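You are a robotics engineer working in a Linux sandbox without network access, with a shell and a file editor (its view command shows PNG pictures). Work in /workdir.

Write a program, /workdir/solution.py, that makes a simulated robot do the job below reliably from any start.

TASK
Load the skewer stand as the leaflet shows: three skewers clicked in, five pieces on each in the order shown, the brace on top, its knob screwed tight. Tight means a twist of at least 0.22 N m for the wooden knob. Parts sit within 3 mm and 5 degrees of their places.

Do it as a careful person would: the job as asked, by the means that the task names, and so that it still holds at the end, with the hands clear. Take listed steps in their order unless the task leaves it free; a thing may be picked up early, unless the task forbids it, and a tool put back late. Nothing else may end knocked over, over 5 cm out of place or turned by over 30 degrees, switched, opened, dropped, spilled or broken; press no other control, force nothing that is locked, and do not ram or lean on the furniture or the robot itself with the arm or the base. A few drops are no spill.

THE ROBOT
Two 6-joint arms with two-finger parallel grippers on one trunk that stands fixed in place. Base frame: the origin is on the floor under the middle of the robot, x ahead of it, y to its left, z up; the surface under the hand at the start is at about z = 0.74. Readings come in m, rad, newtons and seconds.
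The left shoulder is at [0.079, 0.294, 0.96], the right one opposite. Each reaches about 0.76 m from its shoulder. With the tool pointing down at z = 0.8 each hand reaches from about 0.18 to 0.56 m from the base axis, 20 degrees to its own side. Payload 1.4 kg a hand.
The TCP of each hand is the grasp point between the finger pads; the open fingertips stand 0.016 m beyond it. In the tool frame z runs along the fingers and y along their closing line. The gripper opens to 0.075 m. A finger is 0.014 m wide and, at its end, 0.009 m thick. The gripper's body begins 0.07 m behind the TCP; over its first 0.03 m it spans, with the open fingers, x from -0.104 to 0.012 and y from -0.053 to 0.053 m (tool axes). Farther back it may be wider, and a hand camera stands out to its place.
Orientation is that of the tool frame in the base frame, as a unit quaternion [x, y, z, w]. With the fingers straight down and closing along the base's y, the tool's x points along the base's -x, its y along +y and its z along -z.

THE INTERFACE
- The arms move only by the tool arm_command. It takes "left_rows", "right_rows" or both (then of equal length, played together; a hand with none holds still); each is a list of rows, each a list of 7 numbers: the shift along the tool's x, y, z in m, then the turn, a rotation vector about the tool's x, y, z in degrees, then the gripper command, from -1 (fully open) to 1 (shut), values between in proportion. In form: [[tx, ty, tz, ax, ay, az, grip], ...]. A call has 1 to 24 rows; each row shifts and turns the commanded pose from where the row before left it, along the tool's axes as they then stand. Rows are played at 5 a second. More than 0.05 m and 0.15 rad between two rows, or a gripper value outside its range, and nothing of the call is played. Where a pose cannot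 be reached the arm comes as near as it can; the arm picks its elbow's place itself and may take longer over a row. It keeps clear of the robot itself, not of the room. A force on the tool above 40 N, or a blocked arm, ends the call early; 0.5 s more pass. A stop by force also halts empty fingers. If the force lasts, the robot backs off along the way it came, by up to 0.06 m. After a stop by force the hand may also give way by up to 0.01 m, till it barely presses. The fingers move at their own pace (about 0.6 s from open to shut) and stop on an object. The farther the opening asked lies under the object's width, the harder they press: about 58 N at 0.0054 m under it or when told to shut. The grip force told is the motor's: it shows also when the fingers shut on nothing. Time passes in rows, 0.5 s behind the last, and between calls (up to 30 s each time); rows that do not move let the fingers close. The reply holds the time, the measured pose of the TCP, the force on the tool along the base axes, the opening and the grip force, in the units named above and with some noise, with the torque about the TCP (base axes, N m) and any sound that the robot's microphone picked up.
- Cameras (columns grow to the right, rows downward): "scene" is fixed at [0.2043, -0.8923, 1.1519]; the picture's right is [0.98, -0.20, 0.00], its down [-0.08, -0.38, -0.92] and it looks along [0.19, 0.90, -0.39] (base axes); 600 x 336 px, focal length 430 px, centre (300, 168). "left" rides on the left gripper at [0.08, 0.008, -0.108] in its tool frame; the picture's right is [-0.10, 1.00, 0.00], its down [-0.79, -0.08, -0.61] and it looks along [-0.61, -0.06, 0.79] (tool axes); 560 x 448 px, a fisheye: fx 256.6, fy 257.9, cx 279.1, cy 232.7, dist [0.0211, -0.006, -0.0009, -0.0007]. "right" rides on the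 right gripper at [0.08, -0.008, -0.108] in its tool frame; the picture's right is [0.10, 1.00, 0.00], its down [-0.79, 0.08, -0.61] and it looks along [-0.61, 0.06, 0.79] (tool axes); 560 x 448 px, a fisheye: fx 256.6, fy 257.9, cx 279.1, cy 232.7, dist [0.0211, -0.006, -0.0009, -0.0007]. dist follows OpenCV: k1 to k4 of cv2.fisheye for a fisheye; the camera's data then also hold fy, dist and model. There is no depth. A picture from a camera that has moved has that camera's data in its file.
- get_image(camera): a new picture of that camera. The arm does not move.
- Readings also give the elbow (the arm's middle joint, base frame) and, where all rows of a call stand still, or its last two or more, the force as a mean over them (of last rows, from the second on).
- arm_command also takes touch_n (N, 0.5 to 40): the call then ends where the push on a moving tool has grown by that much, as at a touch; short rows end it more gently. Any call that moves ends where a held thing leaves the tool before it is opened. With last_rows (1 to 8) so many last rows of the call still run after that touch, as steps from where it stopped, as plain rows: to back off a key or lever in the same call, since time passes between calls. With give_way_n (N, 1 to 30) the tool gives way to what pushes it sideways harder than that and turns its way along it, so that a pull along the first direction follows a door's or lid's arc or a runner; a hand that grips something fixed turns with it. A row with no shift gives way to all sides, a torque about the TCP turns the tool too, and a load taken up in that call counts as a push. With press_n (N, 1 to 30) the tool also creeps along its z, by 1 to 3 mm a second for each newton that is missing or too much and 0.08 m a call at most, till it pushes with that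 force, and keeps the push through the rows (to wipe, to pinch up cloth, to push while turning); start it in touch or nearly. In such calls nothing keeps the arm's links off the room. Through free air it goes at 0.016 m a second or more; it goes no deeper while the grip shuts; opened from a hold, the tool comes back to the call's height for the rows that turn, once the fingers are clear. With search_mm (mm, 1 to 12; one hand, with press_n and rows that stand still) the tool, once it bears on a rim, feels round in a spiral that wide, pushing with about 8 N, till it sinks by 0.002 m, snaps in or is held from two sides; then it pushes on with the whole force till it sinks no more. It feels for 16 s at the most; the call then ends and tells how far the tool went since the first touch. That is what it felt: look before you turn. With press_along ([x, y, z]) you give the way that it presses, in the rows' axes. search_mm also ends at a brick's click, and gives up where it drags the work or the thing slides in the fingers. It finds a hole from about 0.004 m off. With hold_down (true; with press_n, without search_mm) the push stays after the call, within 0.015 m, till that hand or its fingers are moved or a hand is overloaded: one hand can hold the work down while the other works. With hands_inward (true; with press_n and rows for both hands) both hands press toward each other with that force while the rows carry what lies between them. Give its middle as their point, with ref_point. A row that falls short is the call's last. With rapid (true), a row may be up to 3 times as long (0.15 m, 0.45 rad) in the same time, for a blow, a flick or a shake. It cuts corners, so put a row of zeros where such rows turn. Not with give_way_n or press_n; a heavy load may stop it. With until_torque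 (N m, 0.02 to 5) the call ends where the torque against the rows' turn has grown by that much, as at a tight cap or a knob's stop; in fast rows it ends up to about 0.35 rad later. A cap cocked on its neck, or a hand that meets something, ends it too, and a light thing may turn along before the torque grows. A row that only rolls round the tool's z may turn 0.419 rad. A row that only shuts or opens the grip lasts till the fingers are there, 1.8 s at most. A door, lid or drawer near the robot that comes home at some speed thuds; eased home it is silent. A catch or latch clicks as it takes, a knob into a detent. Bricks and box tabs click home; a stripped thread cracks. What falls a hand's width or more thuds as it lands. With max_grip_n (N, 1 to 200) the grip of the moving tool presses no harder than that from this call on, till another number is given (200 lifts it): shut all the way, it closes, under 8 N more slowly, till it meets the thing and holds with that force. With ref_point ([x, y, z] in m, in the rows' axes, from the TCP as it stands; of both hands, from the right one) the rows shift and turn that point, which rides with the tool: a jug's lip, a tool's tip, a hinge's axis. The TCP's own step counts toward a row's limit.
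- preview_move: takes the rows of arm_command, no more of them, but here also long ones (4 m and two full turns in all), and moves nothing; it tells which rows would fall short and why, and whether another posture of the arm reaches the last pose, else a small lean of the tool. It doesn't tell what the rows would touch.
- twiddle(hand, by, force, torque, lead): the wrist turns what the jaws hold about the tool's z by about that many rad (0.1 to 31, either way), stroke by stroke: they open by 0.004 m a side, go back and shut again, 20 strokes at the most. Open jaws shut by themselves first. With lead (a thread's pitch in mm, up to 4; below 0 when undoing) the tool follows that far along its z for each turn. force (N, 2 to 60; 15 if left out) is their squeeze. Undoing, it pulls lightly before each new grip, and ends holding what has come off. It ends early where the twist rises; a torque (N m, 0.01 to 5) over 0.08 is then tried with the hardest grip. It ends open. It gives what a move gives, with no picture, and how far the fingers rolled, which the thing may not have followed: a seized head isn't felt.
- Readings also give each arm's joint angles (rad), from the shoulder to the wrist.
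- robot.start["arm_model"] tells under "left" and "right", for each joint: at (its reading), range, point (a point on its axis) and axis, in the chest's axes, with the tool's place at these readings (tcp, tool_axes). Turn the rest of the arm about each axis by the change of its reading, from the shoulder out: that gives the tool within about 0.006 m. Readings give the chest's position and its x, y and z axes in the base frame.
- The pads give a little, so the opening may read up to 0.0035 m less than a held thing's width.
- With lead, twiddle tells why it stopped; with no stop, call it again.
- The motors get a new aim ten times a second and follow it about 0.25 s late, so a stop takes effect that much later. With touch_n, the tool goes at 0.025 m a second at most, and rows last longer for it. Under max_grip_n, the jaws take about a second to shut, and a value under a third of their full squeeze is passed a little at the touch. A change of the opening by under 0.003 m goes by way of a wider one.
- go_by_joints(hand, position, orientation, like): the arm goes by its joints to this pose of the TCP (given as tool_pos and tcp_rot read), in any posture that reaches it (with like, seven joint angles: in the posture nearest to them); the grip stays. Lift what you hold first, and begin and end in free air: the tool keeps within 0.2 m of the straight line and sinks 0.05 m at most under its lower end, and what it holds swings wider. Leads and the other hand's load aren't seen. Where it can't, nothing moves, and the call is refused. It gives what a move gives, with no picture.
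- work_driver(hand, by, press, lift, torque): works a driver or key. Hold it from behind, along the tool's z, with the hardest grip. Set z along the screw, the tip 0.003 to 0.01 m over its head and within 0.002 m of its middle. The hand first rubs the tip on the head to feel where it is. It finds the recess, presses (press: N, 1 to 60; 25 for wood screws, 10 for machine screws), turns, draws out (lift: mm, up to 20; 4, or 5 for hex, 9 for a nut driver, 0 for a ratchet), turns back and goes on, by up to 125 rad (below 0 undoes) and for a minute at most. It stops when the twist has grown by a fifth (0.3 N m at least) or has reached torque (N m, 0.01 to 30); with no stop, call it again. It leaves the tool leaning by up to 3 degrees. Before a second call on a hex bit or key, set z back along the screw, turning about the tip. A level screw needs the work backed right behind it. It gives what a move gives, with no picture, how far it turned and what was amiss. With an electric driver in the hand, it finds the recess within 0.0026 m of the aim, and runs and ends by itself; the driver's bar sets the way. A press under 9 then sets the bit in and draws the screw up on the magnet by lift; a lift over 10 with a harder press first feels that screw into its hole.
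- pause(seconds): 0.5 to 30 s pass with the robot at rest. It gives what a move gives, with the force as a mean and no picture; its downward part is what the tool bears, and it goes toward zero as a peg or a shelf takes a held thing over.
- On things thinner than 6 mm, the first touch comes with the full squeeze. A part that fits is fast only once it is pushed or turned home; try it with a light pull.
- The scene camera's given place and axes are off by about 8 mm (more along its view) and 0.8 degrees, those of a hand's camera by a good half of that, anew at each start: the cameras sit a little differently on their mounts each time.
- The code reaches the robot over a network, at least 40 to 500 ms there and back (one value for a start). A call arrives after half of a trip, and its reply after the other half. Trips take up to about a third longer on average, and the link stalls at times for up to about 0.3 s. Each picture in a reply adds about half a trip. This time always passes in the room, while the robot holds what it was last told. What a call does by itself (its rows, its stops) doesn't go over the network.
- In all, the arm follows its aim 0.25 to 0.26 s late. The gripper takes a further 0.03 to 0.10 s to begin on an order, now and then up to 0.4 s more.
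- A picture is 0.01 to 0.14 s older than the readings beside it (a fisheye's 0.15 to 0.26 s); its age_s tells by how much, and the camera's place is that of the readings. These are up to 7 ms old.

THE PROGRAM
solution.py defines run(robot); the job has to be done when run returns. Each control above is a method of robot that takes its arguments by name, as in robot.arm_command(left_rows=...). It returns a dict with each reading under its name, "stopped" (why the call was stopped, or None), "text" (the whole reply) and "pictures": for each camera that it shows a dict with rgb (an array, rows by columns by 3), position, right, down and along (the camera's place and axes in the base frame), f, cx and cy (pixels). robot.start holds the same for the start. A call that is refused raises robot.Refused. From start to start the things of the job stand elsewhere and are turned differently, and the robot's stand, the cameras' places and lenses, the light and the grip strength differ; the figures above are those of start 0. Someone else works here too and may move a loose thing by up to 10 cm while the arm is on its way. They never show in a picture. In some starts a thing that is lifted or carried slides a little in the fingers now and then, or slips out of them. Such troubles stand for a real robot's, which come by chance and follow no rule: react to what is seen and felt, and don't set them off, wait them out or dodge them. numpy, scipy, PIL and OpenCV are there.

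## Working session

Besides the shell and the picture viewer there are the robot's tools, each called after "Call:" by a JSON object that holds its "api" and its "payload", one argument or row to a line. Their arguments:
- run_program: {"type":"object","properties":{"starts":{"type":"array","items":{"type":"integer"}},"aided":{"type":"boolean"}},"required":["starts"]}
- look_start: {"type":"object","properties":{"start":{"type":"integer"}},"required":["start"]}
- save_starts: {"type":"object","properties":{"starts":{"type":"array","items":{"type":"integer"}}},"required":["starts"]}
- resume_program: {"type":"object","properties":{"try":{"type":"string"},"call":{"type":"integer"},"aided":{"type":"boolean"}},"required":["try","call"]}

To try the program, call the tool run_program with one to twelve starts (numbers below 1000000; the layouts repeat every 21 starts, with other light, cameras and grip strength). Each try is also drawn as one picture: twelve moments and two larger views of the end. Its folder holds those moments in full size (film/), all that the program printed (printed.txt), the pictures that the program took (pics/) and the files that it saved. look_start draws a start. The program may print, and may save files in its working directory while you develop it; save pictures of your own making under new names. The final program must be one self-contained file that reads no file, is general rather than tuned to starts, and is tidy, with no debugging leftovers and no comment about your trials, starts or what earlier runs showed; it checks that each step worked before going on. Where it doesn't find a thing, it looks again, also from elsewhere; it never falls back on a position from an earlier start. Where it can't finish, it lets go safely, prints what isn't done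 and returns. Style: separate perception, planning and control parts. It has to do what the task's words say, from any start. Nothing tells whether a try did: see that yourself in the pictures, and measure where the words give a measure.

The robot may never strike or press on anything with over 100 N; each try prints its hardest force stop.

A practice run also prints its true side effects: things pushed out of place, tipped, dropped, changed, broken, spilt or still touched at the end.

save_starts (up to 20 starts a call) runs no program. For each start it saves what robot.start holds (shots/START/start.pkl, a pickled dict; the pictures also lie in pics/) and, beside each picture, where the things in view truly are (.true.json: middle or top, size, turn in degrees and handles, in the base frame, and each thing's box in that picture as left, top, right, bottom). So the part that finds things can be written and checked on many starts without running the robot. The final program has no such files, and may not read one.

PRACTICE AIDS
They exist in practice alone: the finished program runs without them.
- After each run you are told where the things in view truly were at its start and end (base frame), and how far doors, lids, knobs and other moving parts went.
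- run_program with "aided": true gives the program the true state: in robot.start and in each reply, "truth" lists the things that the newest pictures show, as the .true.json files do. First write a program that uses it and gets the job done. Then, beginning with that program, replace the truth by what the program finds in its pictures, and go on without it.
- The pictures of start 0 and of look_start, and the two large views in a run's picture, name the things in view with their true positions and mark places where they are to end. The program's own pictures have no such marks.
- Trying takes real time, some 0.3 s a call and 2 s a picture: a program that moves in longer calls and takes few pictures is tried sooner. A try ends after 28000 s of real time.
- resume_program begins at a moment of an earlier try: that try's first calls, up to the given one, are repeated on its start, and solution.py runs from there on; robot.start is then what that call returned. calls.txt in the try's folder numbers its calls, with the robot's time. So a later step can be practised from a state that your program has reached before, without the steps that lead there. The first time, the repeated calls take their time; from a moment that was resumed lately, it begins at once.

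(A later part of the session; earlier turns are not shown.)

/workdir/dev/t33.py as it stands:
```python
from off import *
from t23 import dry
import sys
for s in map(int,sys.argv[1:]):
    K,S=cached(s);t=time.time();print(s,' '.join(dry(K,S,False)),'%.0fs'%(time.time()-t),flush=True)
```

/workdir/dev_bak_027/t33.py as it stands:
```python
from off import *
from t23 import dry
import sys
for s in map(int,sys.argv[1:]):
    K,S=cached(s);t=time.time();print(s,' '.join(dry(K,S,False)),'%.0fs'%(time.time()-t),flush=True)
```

```bash
cd /workdir/dev; cat t23.py | head -40; cat t66.py; timeout 560 python t33.py 0 2 7 11 14
```

```text
# offline: scene from a survey log, then the planner through the whole job
from lib import *
import sys
def dry(K,S,verbose=True):
    out=[]
    for step in range(40):
        kind=next((k for k in WANTED if S.lacking(k)),None)
        if kind is None: break
        t=time.time()
        tr=next_transfer(K,S,kind) if S.of_kind(kind) else None
        if tr is None:
            out.append('NONE:'+kind.name);print('NONE',kind.name,[th.pose.p for th in S.of_kind(kind)])
            for g in open_goals(S,kind): S.fitted.append(Thing(kind,g.seat))
            continue
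        if verbose: print(tr.thing.kind.name,tr.side,tr.thing.pose.p,'->',tr.end.p,'cost %.2f tilt %.0f hold %.0f'%(tr.cost,angle_between(tr.grasp.axis,-UP)/DEG,np.arcsin(-tr.hold.R[2,0])/DEG),'STAGE' if tr.goal.seat is None else '','%.1fs'%(time.time()-t),flush=True)
        out.append('%s%s%d/%.1f'%('*'*(tr.goal.seat is None),tr.side[0],round(np.arcsin(-tr.hold.R[2,0])/DEG),tr.cost))
        S.loose.remove(tr.thing)
        if tr.goal.seat is None: S.loose.append(Thing(tr.thing.kind,rested(tr.thing.kind,tr.end) if 'rested' in globals() else Pose(tr.end.p,turn_onto(tr.end.axis,UP)@tr.end.R)))
        else: S.fitted.append(Thing(kind,tr.goal.seat.shifted(0.0075*UP*(kind is KNOB))))
    b=best_stroke(K,S,(S.stand@S.fitted[-1].pose).p)
    out.append('stroke %s'%(b and (b[0],round(angle_between(b[1].axis,-UP)/DEG),round(b[2],1)),))
    return out
if __name__=='__main__':
    log=load(int(sys.argv[1]),sys.argv[2]);t=time.time()
    K,M,res,V=calibrated(log,12);print('calib %.0f'%(time.time()-t));t=time.time()
    S=Scene(V[:12],*res);print('scene %.0f'%(time.time()-t),{k.name:len(S.of_kind(k)) for k in WANTED})
    print(' '.join(dry(K,S)))
from off import *
K,S=cached(0)
S.loose=[];S.boards={k:v.shifted([0,0,-0.5]) for k,v in S.boards.items()};S.leaflet=S.leaflet.shifted([0.5,0,0])
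def worst(kind,fitted):
    S.fitted=fitted;hold,awk=holds(kind);O=Obstacles(S);w=[]
    for g in open_goals(S,kind):
        w.append([(placing(k,O,kind,hold,g)[2]+awk).min() for k in K.values()])
    return np.array(w)
sk=[Thing(SKEWER,Pose(a+COLLAR_TOP*UP)) for a in SOCKETS]
for y in (0.03,-0.02,-0.07,-0.12,-0.17,-0.22):
    line=''
    for x in np.arange(0.27,0.58,0.03):
        S.stand=on_table([x,y]);a=worst(SKEWER,[]);b=worst(PIECES[1],sk);c=worst(BRACE,sk);d=worst(KNOB,sk+[Thing(BRACE,Pose(SHOULDER_TOP*UP))])
        st=best_stroke(K,S,S.stand.p+0.2*UP)
        line+=' |%3.1f %3.1f %3.1f %3.1f'%(a[:,1].max(),b.min(1).max(),max(c[:,1].max(),d[:,1].max()),st[2] if st else 0)
    print('%5.2f'%y,line)
0 r10/0.0 r10/0.0 r10/0.0 r18/1.4 l25/1.5 l32/1.5 l32/1.1 l25/1.2 r38/1.3 l25/0.7 l25/0.7 r18/0.8 r18/0.4 r25/0.4 l25/0.4 l25/0.6 l-10/1.2 l38/2.9 r10/0.1 r10/0.1 stroke ('right', 0, np.float64(3.5)) 24s
2 r25/0.3 r25/0.3 r25/0.3 l32/1.4 r32/1.5 l44/2.6 l32/1.1 l38/1.6 r44/3.7 l32/0.8 r44/1.4 l57/3.9 l38/0.7 l44/1.4 l50/2.0 r18/0.3 l38/0.8 l-30/1.7 r18/0.2 r25/0.3 stroke ('right', 15, np.float64(2.4)) 23s
7 r18/0.1 r18/0.2 r25/0.3 l32/1.6 l38/1.7 r-10/2.0 l32/1.1 r38/1.2 l38/1.2 l32/0.9 l38/1.0 r44/1.2 r25/0.4 r25/0.4 l44/1.2 l38/0.7 l38/0.8 l50/1.6 r18/0.2 r18/0.3 stroke ('right', 15, np.float64(2.6)) 18s
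11 r10/0.0 r18/0.1 r18/0.1 r25/1.4 r32/1.5 l32/1.6 l32/1.1 l32/1.1 r32/2.6 l32/0.8 l-30/1.2 r-40/2.3 r32/0.6 l32/0.6 l-20/1.9 r10/0.2 r-10/0.5 l44/4.0 r10/0.1 r25/0.3 stroke ('right', 5, np.float64(3.5)) 22s
14 r18/0.1 r18/0.2 r25/0.3 l32/1.5 l32/1.6 r44/1.9 r-20/1.0 r32/1.1 l32/1.2 l32/0.8 l32/0.8 r38/1.0 l32/0.6 r38/0.8 l38/0.8 r32/0.6 l32/0.7 l25/0.7 r18/0.2 *r-38/6.2 *l50/2.2 r18/0.3 stroke ('right', 5, np.float64(3.3)) 26s
```

```bash
cd /workdir/dev; wc -l m*.py; cat build.sh; cat m7_job.py
```

```text
   141 m1_geom.py
   104 m2_kin.py
   309 m3_view.py
   653 m4_things.py
   407 m5_plan.py
   216 m6_arm.py
   451 m7_job.py
  2281 total
#!/bin/bash
# build.sh dev [extra dev files...]: modules + recorder + extras -> solution.py;  build.sh: the final program
cd /workdir/dev
if [ $# -gt 0 ]; then shift; cat m[0-9]*.py rec.py "$@" > ../solution.py; else cat m[0-9]*.py | grep -v '#DEV$' > ../solution.py; fi
python -m py_compile ../solution.py && wc -l ../solution.py


# ======================================================================================
# The job
# ======================================================================================

# Hand, place, azimuth and tilt (degrees) of the poses from which the table is surveyed.
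LOOKOUTS = [("left", 0.28, 0.26, 1.0, -10, 0), ("right", 0.30, -0.40, 0.99, 0, 0), ("right", 0.44, -0.34, 0.98, 20, 12),
            ("right", 0.42, -0.12, 0.99, 45, 15), ("right", 0.30, -0.17, 1.0, 15, 0), ("right", 0.27, -0.27, 0.90, 35, 10),
            ("right", 0.27, -0.42, 0.99, -15, 0), ("left", 0.46, 0.22, 0.98, -10, 15), ("left", 0.48, 0.20, 0.87, -30, 25),
            ("left", 0.31, 0.14, 0.87, -40, 12), ("left", 0.30, 0.10, 0.99, -40, 10), ("left", 0.40, 0.0, 0.99, -45, 22)]
# Changes of the joint angles by which further rounds see the table from elsewhere.
VARIATIONS = np.array([[0, 0, 0, 0, 0, 0], [0.12, -0.05, 0, -0.2, 0, 0.15], [-0.12, -0.1, -0.1, 0.1, 0, -0.15]])
PARKS = {"left": Pose([0.28, 0.36, 0.99], leaning(0.0, 0.0)), "right": Pose([0.27, -0.42, 0.99], leaning(-15 * DEG, 0.0))}

# How a kind is handled: the grip force, how exactly it is aimed, how far aside it is tried next,
# the force that counts as a touch, and how far beyond its place it is pushed.
Handling = collections.namedtuple("Handling", "grip tolerance aside touch push")
HANDLING = {**{kind: Handling(25, 1.2 * MM, 3 * MM, 9, 0) for kind in PIECES},
            SKEWER: Handling(200, 0.8 * MM, 2.5 * MM, 15, 15 * MM),
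            BRACE: Handling(200, 0.6 * MM, 1.2 * MM, 8, 5 * MM),
            KNOB: Handling(200, 0.6 * MM, 1.6 * MM, 8, 4 * MM)}
CLEARANCE = 7 * MM
PITCH = 1.25 * MM
TIGHT = 0.33
PATIENCE = 20


class Setback(Exception):
    """A step that didn't work and has to be begun anew."""


class Surprise(Setback):
    """A setback after which the whole table has to be looked over again."""


class Job:
    def __init__(self, robot):
        readings = dict(robot.start)
        self.robot = robot  #DEV
        self.hands = {side: Hand(robot, side, readings) for side in ("left", "right")}
        self.kins = {side: hand.kin for side, hand in self.hands.items()}
        self.lookouts = [(self.hands[side], self.kins[side].inverse(Pose(place, leaning(azimuth * DEG, tilt * DEG)))[0])
                         for side, *place, azimuth, tilt in LOOKOUTS]
        self.variations = itertools.cycle(VARIATIONS)
        self.scene, self.tight = None, False

    # ---- The steps in their order ----

    def work(self):
        self.survey()
        self.load_stand()

    def load_stand(self):
        tries = collections.Counter()
        while not self.tight:
            kind = self.scene.next_kind or KNOB
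            tries[kind] += 1
            if tries[kind] > PATIENCE:
                raise Setback(f"no headway with the {kind.name}")
            try:
                self.advance()
            except Setback as setback:
                print(f"Setback with the {kind.name}: {setback}")
                self.recover(isinstance(setback, Surprise))

    def advance(self):
        """Moves one thing, as a rule onto the stand; when all are there, tightens the knob."""
        scene, kind = self.scene, self.scene.next_kind
        hand = next((hand for hand in self.hands.values() if hand.load), None)
        transfer = homing(self.kins, {side: hand.kin for side, hand in self.hands.items() if not hand.load}, scene)
        if transfer:
            self.carry_stand(self.hands[transfer.side], transfer)
        elif hand:
            self.bring(hand, open_goals(scene, kind) if hand.load.kind is SKEWER else table_goals(scene, hand.load.kind))
        elif kind is None:
            self.tighten()
        else:
            transfer = next_transfer(self.kins, scene, kind)
            if transfer is None:
                raise Surprise("there is no way to take it" if scene.of_kind(kind) else "it isn't to be seen")
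            print('[%d %.0fs]' % (self.robot.n, self.hands['left'].readings['clock']), transfer.thing.kind.name, transfer.side, transfer.thing.pose.p / MM, 'to', transfer.end.p / MM, 'cost %.2f' % transfer.cost, 'tilt %.0f hold %.0f' % (angle_between(transfer.grasp.axis, -UP) / DEG, np.arcsin(-transfer.hold.R[2, 0]) / DEG))  #DEV
            self.pick(self.hands[transfer.side], transfer)
            self.bring(self.hands[transfer.side], [transfer.goal])

    def recover(self, look_round):
        """Gets the hands clear after a setback, and forgets a load that has gone."""
        for hand in self.hands.values():
            if hand.load and not hand.grips(hand.load.kind):
                hand.load, look_round = None, True
            for _ in range(6):
                if min(Obstacles(self.scene).arm_gaps(hand.kin, hand.q, hand.spheres())) < 0.01:
                    hand.line(hand.tool.shifted(0.025 * UP), touch_n=15)
        if look_round:
            self.search()

    def finish(self):
        """Puts down whatever is still held and takes the hands away."""
        for hand in self.hands.values():
            with contextlib.suppress(Setback):
                if hand.load:
                    self.bring(hand, table_goals(self.scene, hand.load.kind, lying=hand.load.kind is SKEWER))
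            with contextlib.suppress(Setback):
                self.park(hand)

    def not_done(self):
        if self.scene is None:
            return ["everything"]
        lacking = [f"{self.scene.lacking(kind)} x {kind.name}" for kind in WANTED if self.scene.lacking(kind)]
        return lacking + ["tightening the knob"] * (not self.tight)

    # ---- Looking ----

    def survey(self):
        """Looks the table over with both hands, and from that finds the cameras' and the arms' errors and the scene."""
        for rounds_left, variation in zip((2, 1, 0), VARIATIONS):
            views = []
            for hand, posture in self.lookouts:
                hand.kin.error = 0 * hand.kin.error
                hand.through([posture + variation / 3])
                views.append(hand.look())
            for hand in self.hands.values():
                own = [view for view in views if view.kin is hand.kin]
                hand.mount = fit_mount(own)
                for view in own:
                    view.remount(hand.mount)
            stand, boards, steady = calibrate(views)
            if len(boards) == len(BOARD_SIZES) and (steady or not rounds_left):
                self.scene = Scene(views, stand, boards)
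                print('survey', self.robot.n, 'stand', stand.p / MM, {k.name: len(self.scene.of_kind(k)) for k in WANTED})  #DEV
                return
        raise Setback("the stand and the boards weren't found")

    def search(self):
        """Looks the table over again, each time from other places, and finds the stand and all loose things anew."""
        views, variation = [], next(self.variations)
        for hand, posture in sorted(self.lookouts, key=lambda lookout: lookout[0].side):
            with contextlib.suppress(Setback):
                hand.opening = hand.opening if hand.load else hand.WIDEST
                self.travel(hand, self.clear_posture(hand, posture + variation))
                self.robot.tag = 'search'  #DEV
                views.append(hand.past_the_load(hand.look()))
        if views:
            self.scene.renew(views)
        print('search', self.robot.n, len(views), {k.name: len(self.scene.of_kind(k)) for k in WANTED})  #DEV

    def clear_posture(self, hand, posture):
        """The posture, or one a little higher at which the hand is well clear of everything."""
        postures, room = hand.kin.readings_for(hand.kin.true_pose(posture).shifted(np.outer([0, 0.03, 0.06], UP)))
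        clear = (room > 0.03) & (np.min(Obstacles(self.scene).arm_gaps(hand.kin, postures, hand.spheres()), 0) > 0.025)
        if not clear.any():
            raise Setback("there is no room to look from there")
        return postures[clear.argmax()]

    def see_stand(self, hand, view):
        stand = self.scene.stand_in(hand.past_the_load(view))
        if stand is None:
            raise Surprise("the stand doesn't show as it should")
        return stand

    def see_load(self, hand, view):
        """Updates how the load sits in the jaws."""
        self.check(hand)
        fit = fit_in_hand(view, hand.load)
        print('    in hand', (view.tool.inverse().point(fit.pose.p) - hand.load.taken.p) / MM, fit.x[3:] / DEG, 'agree %.2f' % fit.agreement)  #DEV
        if fit.agreement > 0.25:
            hand.load.pose = view.tool.inverse() @ fit.pose

    # ---- Moving ----

    def check(self, hand, stopped=None):
        if hand.load and not hand.grips(hand.load.kind):
            raise Surprise("it slipped out of the jaws")
        if stopped:
            raise Setback(stopped)

    def move(self, hand, posture):
        for margin in (0.028, 0.016, 0.008):
            way = route(hand.kin, hand.q, posture, Obstacles(self.scene), hand.spheres(), margin)
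            if way is not None:
                return self.check(hand, hand.through(way, 1.5 * margin))
        raise Setback("no free way")

    def park(self, hand):
        if norm(hand.tool.p - PARKS[hand.side].p) > 0.03:
            self.move(hand, hand.kin.readings_for(PARKS[hand.side])[0])

    def travel(self, hand, posture):
        """Moves a hand through free air, with the other one out of the way."""
        for other in self.hands.values():
            if other is not hand:
                self.park(other)
        self.move(hand, posture)

    # ---- Taking ----

    def pick(self, hand, transfer):
        scene, thing, kind = self.scene, transfer.thing, transfer.thing.kind
        thing.pose = kind.like(thing.pose, transfer.grasp @ transfer.hold.inverse())
        hold = thing.pose.inverse() @ transfer.grasp
        hand.opening = kind.opening
        scene.tried.append(transfer.grasp)
        self.travel(hand, hand.kin.readings_for(backed_off(transfer.grasp, HOVER))[0])
        self.robot.tag = 'hover ' + kind.name  #DEV
        view = hand.look()
        scene.update(view)
        if thing in scene.loose:
            scene.examine(view, thing)
        if thing not in scene.loose:
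            raise Setback("it isn't where it was")
        grasp = thing.pose @ hold
        moved = norm(grasp.p - transfer.grasp.p) > 0.015 or angle_between(grasp.axis, transfer.grasp.axis) > 15 * DEG
        if moved or np.isinf(grasping(hand.kin, Obstacles(scene, [thing]), kind, grasp[None], -LEAST)[0]):
            raise Setback("it lies otherwise than it seemed")
        self.reach(hand, thing, hold)
        held = hand.tool.inverse() @ thing.pose
        hand.jaws(0, max_grip_n=HANDLING[kind].grip)
        print('    gap %.1f' % (hand.gap / MM), 'held', (held.p - hold.inverse().p) / MM)  #DEV
        if not hand.grips(kind):
            hand.jaws(kind.opening)
            hand.line(backed_off(hand.tool, HOVER))
            raise Setback("the jaws missed it")
        hand.load = Load(kind, squared(kind, held, hand.gap))
        scene.loose.remove(thing)
        self.check(hand, hand.line(hand.tool.shifted(LIFT * UP)))

    def reach(self, hand, thing, hold):
        """Brings the open jaws round a thing."""
        spread = (2, 2, 1, 1, 1, 1) if thing.kind is SKEWER else (2, 2, 2, 1.5, 1.5, 3)
        for _ in range(2):
            grasp = thing.pose @ hold
            self.check(hand, hand.line(backed_off(grasp, 0.022)))
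            hand.centre(grasp)
            hand.close_in(grasp)
            self.robot.tag = 'at ' + thing.kind.name  #DEV
            view = self.scene.past_the_others(hand.look(), thing)
            fit = refit(view, thing.kind, thing.pose, spread)
            if fit.agreement > 0.4:
                thing.pose = self.scene.grounded(view, thing.kind, fit.pose)
            grasp = thing.pose @ hold
            print('    at', fit.x[:3] / MM, fit.x[3:] / DEG, 'agree %.2f' % fit.agreement, 'short', hand.short_of(grasp) / MM)  #DEV
            if hand.short_of(grasp)[2] < 9 * MM:
                hand.centre(grasp)
                if abs(hand.short_of(grasp)[2]) > 3 * MM:
                    hand.close_in(grasp)
                    hand.centre(grasp)
                if np.all(abs(hand.short_of(grasp)) < np.array([4, 6, 6]) * MM):
                    return
        hand.line(backed_off(hand.tool, HOVER))
        raise Setback("the jaws don't get round it")

    def carry_stand(self, hand, transfer):
        """Lifts the stand by its stud and sets it down at the transfer's end."""
        print('[%d] carry stand' % self.robot.n, hand.side, self.scene.stand.p / MM, 'to', transfer.end.p / MM, 'turn %.0f' % (turn_vector(transfer.end.R @ self.scene.stand.R.T)[2] / DEG), 'cost %.2f' % transfer.cost, 'tilt %.0f' % (angle_between(transfer.grasp.axis, -UP) / DEG))  #DEV
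        hand.opening = STUD.opening
        self.scene.tried.append(transfer.grasp)
        self.travel(hand, hand.kin.readings_for(backed_off(transfer.grasp, HOVER))[0])
        self.robot.tag = 'hover stud'  #DEV
        stand = self.see_stand(hand, hand.look())
        hand.line(stand @ transfer.hold, touch_n=12)
        hand.centre(stand @ transfer.hold)
        hand.jaws(0, max_grip_n=200)
        print('    gap %.1f' % (hand.gap / MM), 'err', (hand.tool.p - (stand @ transfer.hold).p) / MM, hand.read('contact_force'))  #DEV
        if hand.grips(STUD):
            carry = transfer.end @ self.scene.stand.inverse()
            first, last = hand.tool, carry @ hand.tool
            for stop in (first.shifted(LIFT * UP), last.shifted(LIFT * UP), last):
                hand.line(stop, touching=True)
                print('    carried', (hand.tool.p - stop.p) / MM, hand.read('contact_force'), 'gap %.1f' % (hand.gap / MM))  #DEV
            self.scene = self.scene.with_stand_at(transfer.end)
        hand.jaws(STUD.opening)
        hand.line(backed_off(hand.tool, 0.04))
        self.search()

    # ---- Placing ----

    def bring(self, hand, goals):
        """Takes the load to the best of the goals and leaves it there."""
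        kind, obstacles, hold = hand.load.kind, Obstacles(self.scene), hand.load.pose.inverse()
        for least in (LEAST, -2 * LEAST):
            options = [(*(column[0] for column in placing(hand.kin, obstacles, kind, hold[None], goal, least)), goal)
                       for goal in goals]
            first, last, cost, goal = min(options, key=lambda option: option[2], default=(None, None, np.inf, None))
            if np.isfinite(cost):
                break
        else:
            raise Setback("it can't be put there as it is held")
        self.travel(hand, hand.kin.readings_for(first @ hold)[0])
        if goal.seat is None:
            self.set_down(hand, last)
        else:
            self.fit_on(hand, goal, (last.p - (self.scene.stand @ goal.seat).p)[2])

    def let_go(self, hand):
        kind, hand.load = hand.load.kind, None
        hand.jaws(kind.opening)
        self.check(hand, hand.line(backed_off(hand.tool, 0.04)))

    def set_down(self, hand, pose):
        kind = hand.load.kind
        self.robot.tag = 'set down ' + kind.name  #DEV
        self.see_load(hand, hand.look())
        for _ in range(2):
            if (hand.tool @ hand.load.pose).p[2] > pose.p[2] + 4 * MM:
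                hand.line(pose.shifted(-3 * MM * UP) @ hand.load.pose.inverse(), touching=True, touch_n=8)
        self.check(hand)
        print('    set down', ((hand.tool @ hand.load.pose).p - pose.p) / MM)  #DEV
        self.scene.loose.append(Thing(kind, rested(kind, pose)))
        self.let_go(hand)

    def align(self, hand, goal, aside):
        """Sets the load's foot over its mate, or by aside (away from the camera, to its right) beside it; returns that place."""
        kind = hand.load.kind
        tolerance = HANDLING[kind].tolerance
        for _ in range(5):
            self.robot.tag = 'over ' + kind.name  #DEV
            view = hand.look()
            self.see_load(hand, view)
            seat = self.see_stand(hand, view) @ goal.seat
            ahead = unit((hand.foot - view.pose.p) * [1, 1, 0])
            mouth = seat.point((goal.mouth - goal.seat.p[2]) * UP) + aside @ [ahead, np.cross(ahead, UP)]
            pose, miss = hand.tool @ hand.load.pose, mouth - hand.foot_at(hand.dipped(mouth[2]))
            yaw = bearing(seat.R[:, 0]) if kind is BRACE else None
            print('    miss', miss[:2] / MM, 'height %.1f lean %.1f' % ((hand.foot - mouth)[2] / MM, angle_between(pose.axis, UP) / DEG))  #DEV
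            lean = angle_between(pose.axis, UP) > (5 if kind in PIECES else 3) * DEG
            if lean or hand.foot[2] - mouth[2] > 16 * MM or norm(miss[:2]) > 7 * MM:
                R = turn_onto(pose.axis, UP) @ pose.R
                R = R if yaw is None else about(2, wrap(yaw - bearing(R[:, 0]), kind.symmetry)) @ R
                self.check(hand, hand.line(Pose(mouth + CLEARANCE * UP - kind.foot, R) @ hand.load.pose.inverse()))
                hand.aim_at(mouth, 2 * tolerance, yaw)
            else:
                hand.aim_at(mouth, tolerance, yaw)
                if norm(miss[:2]) < 4 * tolerance:
                    break
        return mouth

    def fit_on(self, hand, goal, rise):
        """Puts the load on its mate, lets go of it at rise above its seat, and sees that it is there."""
        scene, kind = self.scene, hand.load.kind
        depth = goal.mouth - goal.seat.p[2] - kind.foot[2] - rise
        for aside in np.array([(0, 0), (0, 0), (1, 0), (-1, 0), (0, 1), (0, -1)]) * HANDLING[kind].aside:
            mouth = self.align(hand, goal, aside)
            entered = self.enter(hand, mouth, depth)
            self.check(hand)
            if entered:
                break
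            hand.load = Load(kind, hand.load.pose, bumped=True)
            hand.line(hand.tool.shifted((mouth[2] + CLEARANCE + 3 * MM - hand.foot[2]) * UP))
        else:
            raise Setback("it doesn't go on")
        thing = Thing(kind, goal.seat.shifted(rise * UP * (kind is KNOB)))
        scene.fitted.append(thing)
        hand.heard = ""
        self.let_go(hand)
        self.robot.tag = 'done ' + kind.name  #DEV
        if "pop" in hand.heard or not scene.shows(hand.look(), thing):
            scene.fitted.remove(thing)
            if not kind.skin:
                scene.loose.append(Thing(kind, scene.stand @ thing.pose))
            raise Surprise("it didn't stay in its place")

    def enter(self, hand, mouth, depth):
        """Lowers the load onto its mate; returns whether it went on. Friction in the arm may feign a touch."""
        kind, handling = hand.load.kind, HANDLING[hand.load.kind]
        hand.heard = ""
        hand.dip(mouth[2] - 6 * MM, touching=True)
        print('    dipped %.1f' % ((mouth[2] - hand.foot[2]) / MM), 'off', (hand.foot - mouth)[:2] / MM, 'F', hand.read('contact_force'))  #DEV
        if kind is KNOB:
            return self.start_thread(hand, mouth)
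        reached = -np.inf
        for _ in range(4):
            before, force = reached, handling.touch * (1.7 if reached > 7 * MM else 1)
            reached = hand.lower(mouth, depth + handling.push, force)
            if self.is_home(hand, reached - depth) or reached < before + 1.5 * MM:
                break
        threaded = kind in PIECES and reached > kind.height + 4 * MM
        return (threaded or self.is_home(hand, reached - depth)) and norm((hand.foot - mouth)[:2]) < 0.01

    @staticmethod
    def is_home(hand, beyond):
        if hand.load.kind is SKEWER:
            return "snap" in hand.heard or "click" in hand.heard
        return beyond > (-8 * MM if hand.load.kind in PIECES else -3.5 * MM)

    def start_thread(self, hand, mouth):
        """Turns the knob under a light push; returns whether it has sunk onto the stud."""
        before, tool = hand.foot[2], hand.tool.shifted(mouth - (LEAD_IN + 3 * MM) * UP - hand.foot)
        hand.spin(tool, mouth, -110 * DEG, touching=True)
        after = hand.foot[2]
        print('    thread: below mouth %.1f then %.1f' % ((mouth[2] - before) / MM, (mouth[2] - after) / MM), hand.read('contact_force'))  #DEV
        if before - after > 3.5 * MM or mouth[2] - after > 4.5 * MM:
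            return True
        hand.line(hand.tool.shifted(0.011 * UP), touching=True)
        print('    pulled %.1f' % ((hand.foot[2] - after) / MM), hand.read('contact_force'))  #DEV
        if hand.foot[2] - after < 3 * MM:
            hand.line(hand.tool.shifted(-MM * UP), touching=True)
            return True
        hand.spin(hand.tool, mouth, 110 * DEG)
        return False

    # ---- Tightening ----

    def tighten(self):
        """Screws the knob down stroke by stroke, and measures the twist that it bears."""
        scene, knob = self.scene, self.scene.fitted[-1]
        planned = (scene.stand @ knob.pose).p
        stroke = best_stroke(self.kins, scene, planned)
        if stroke is None:
            raise Setback("no hand can turn it")
        hand, first, angle = self.hands[stroke[0]], *stroke[1:]
        hand.opening = KNOB.opening
        self.travel(hand, hand.kin.readings_for(first.shifted(0.02 * UP))[0])
        self.robot.tag = 'tighten'  #DEV
        view = hand.look()
        centre = (self.see_stand(hand, view) @ knob.pose).p
        first = first.shifted(centre - planned)
        print('[%d] tighten' % self.robot.n, hand.side, 'angle %.2f tilt %.0f' % (angle, angle_between(first.axis, -UP) / DEG), centre / MM)  #DEV
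        self.check(hand, hand.line(first))
        for _ in range(int(44 / angle) + 1):
            hand.jaws(0, max_grip_n=200)
            if not hand.grips(KNOB):
                scene.fitted.remove(knob)
                break
            sink = np.clip(knob.pose.p[2] + KNOB.foot[2] - BRACE_TOP, 0, PITCH * angle / (2 * np.pi))
            stopped = hand.spin(first, centre, -angle, sink, touching=True, until_torque=0.3)
            print('    stroke', (hand.tool.p - TABLE * UP) / MM, 'F', hand.read('contact_force'), 'M', hand.read('moment'))  #DEV
            first, knob.pose = first.shifted(-sink * UP), knob.pose.shifted(-sink * UP)
            self.tight = bool(stopped) and hand.wind_up(centre, TIGHT) > TIGHT
            if self.tight:
                hand.spin(hand.tool, centre, 0.005)
                break
            hand.jaws(KNOB.opening)
            back = (bearing(first.R[:, 1]) - bearing(hand.tool.R[:, 1]) + 0.3) % (2 * np.pi) - 0.3
            hand.spin(Pose(centre, about(2, -back)) @ first.shifted(-centre), centre, back, stride=0.04)
        hand.jaws(KNOB.opening)
        hand.line(hand.tool.shifted(0.025 * UP))
        self.robot.tag = 'tight'  #DEV
        hand.look()  #DEV
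        if not self.tight:
            raise (Surprise if scene.lacking(KNOB) else Setback)("it doesn't get tight")


def run(robot):
    job = Job(robot)
    try:
        job.work()
    except (Setback, robot.Refused) as trouble:
        print(f"Giving up: {trouble}")
    if job.scene:
        job.finish()
    print("Not done: " + ", ".join(job.not_done()) if job.not_done() else "The stand is loaded and its knob is tight.")
```

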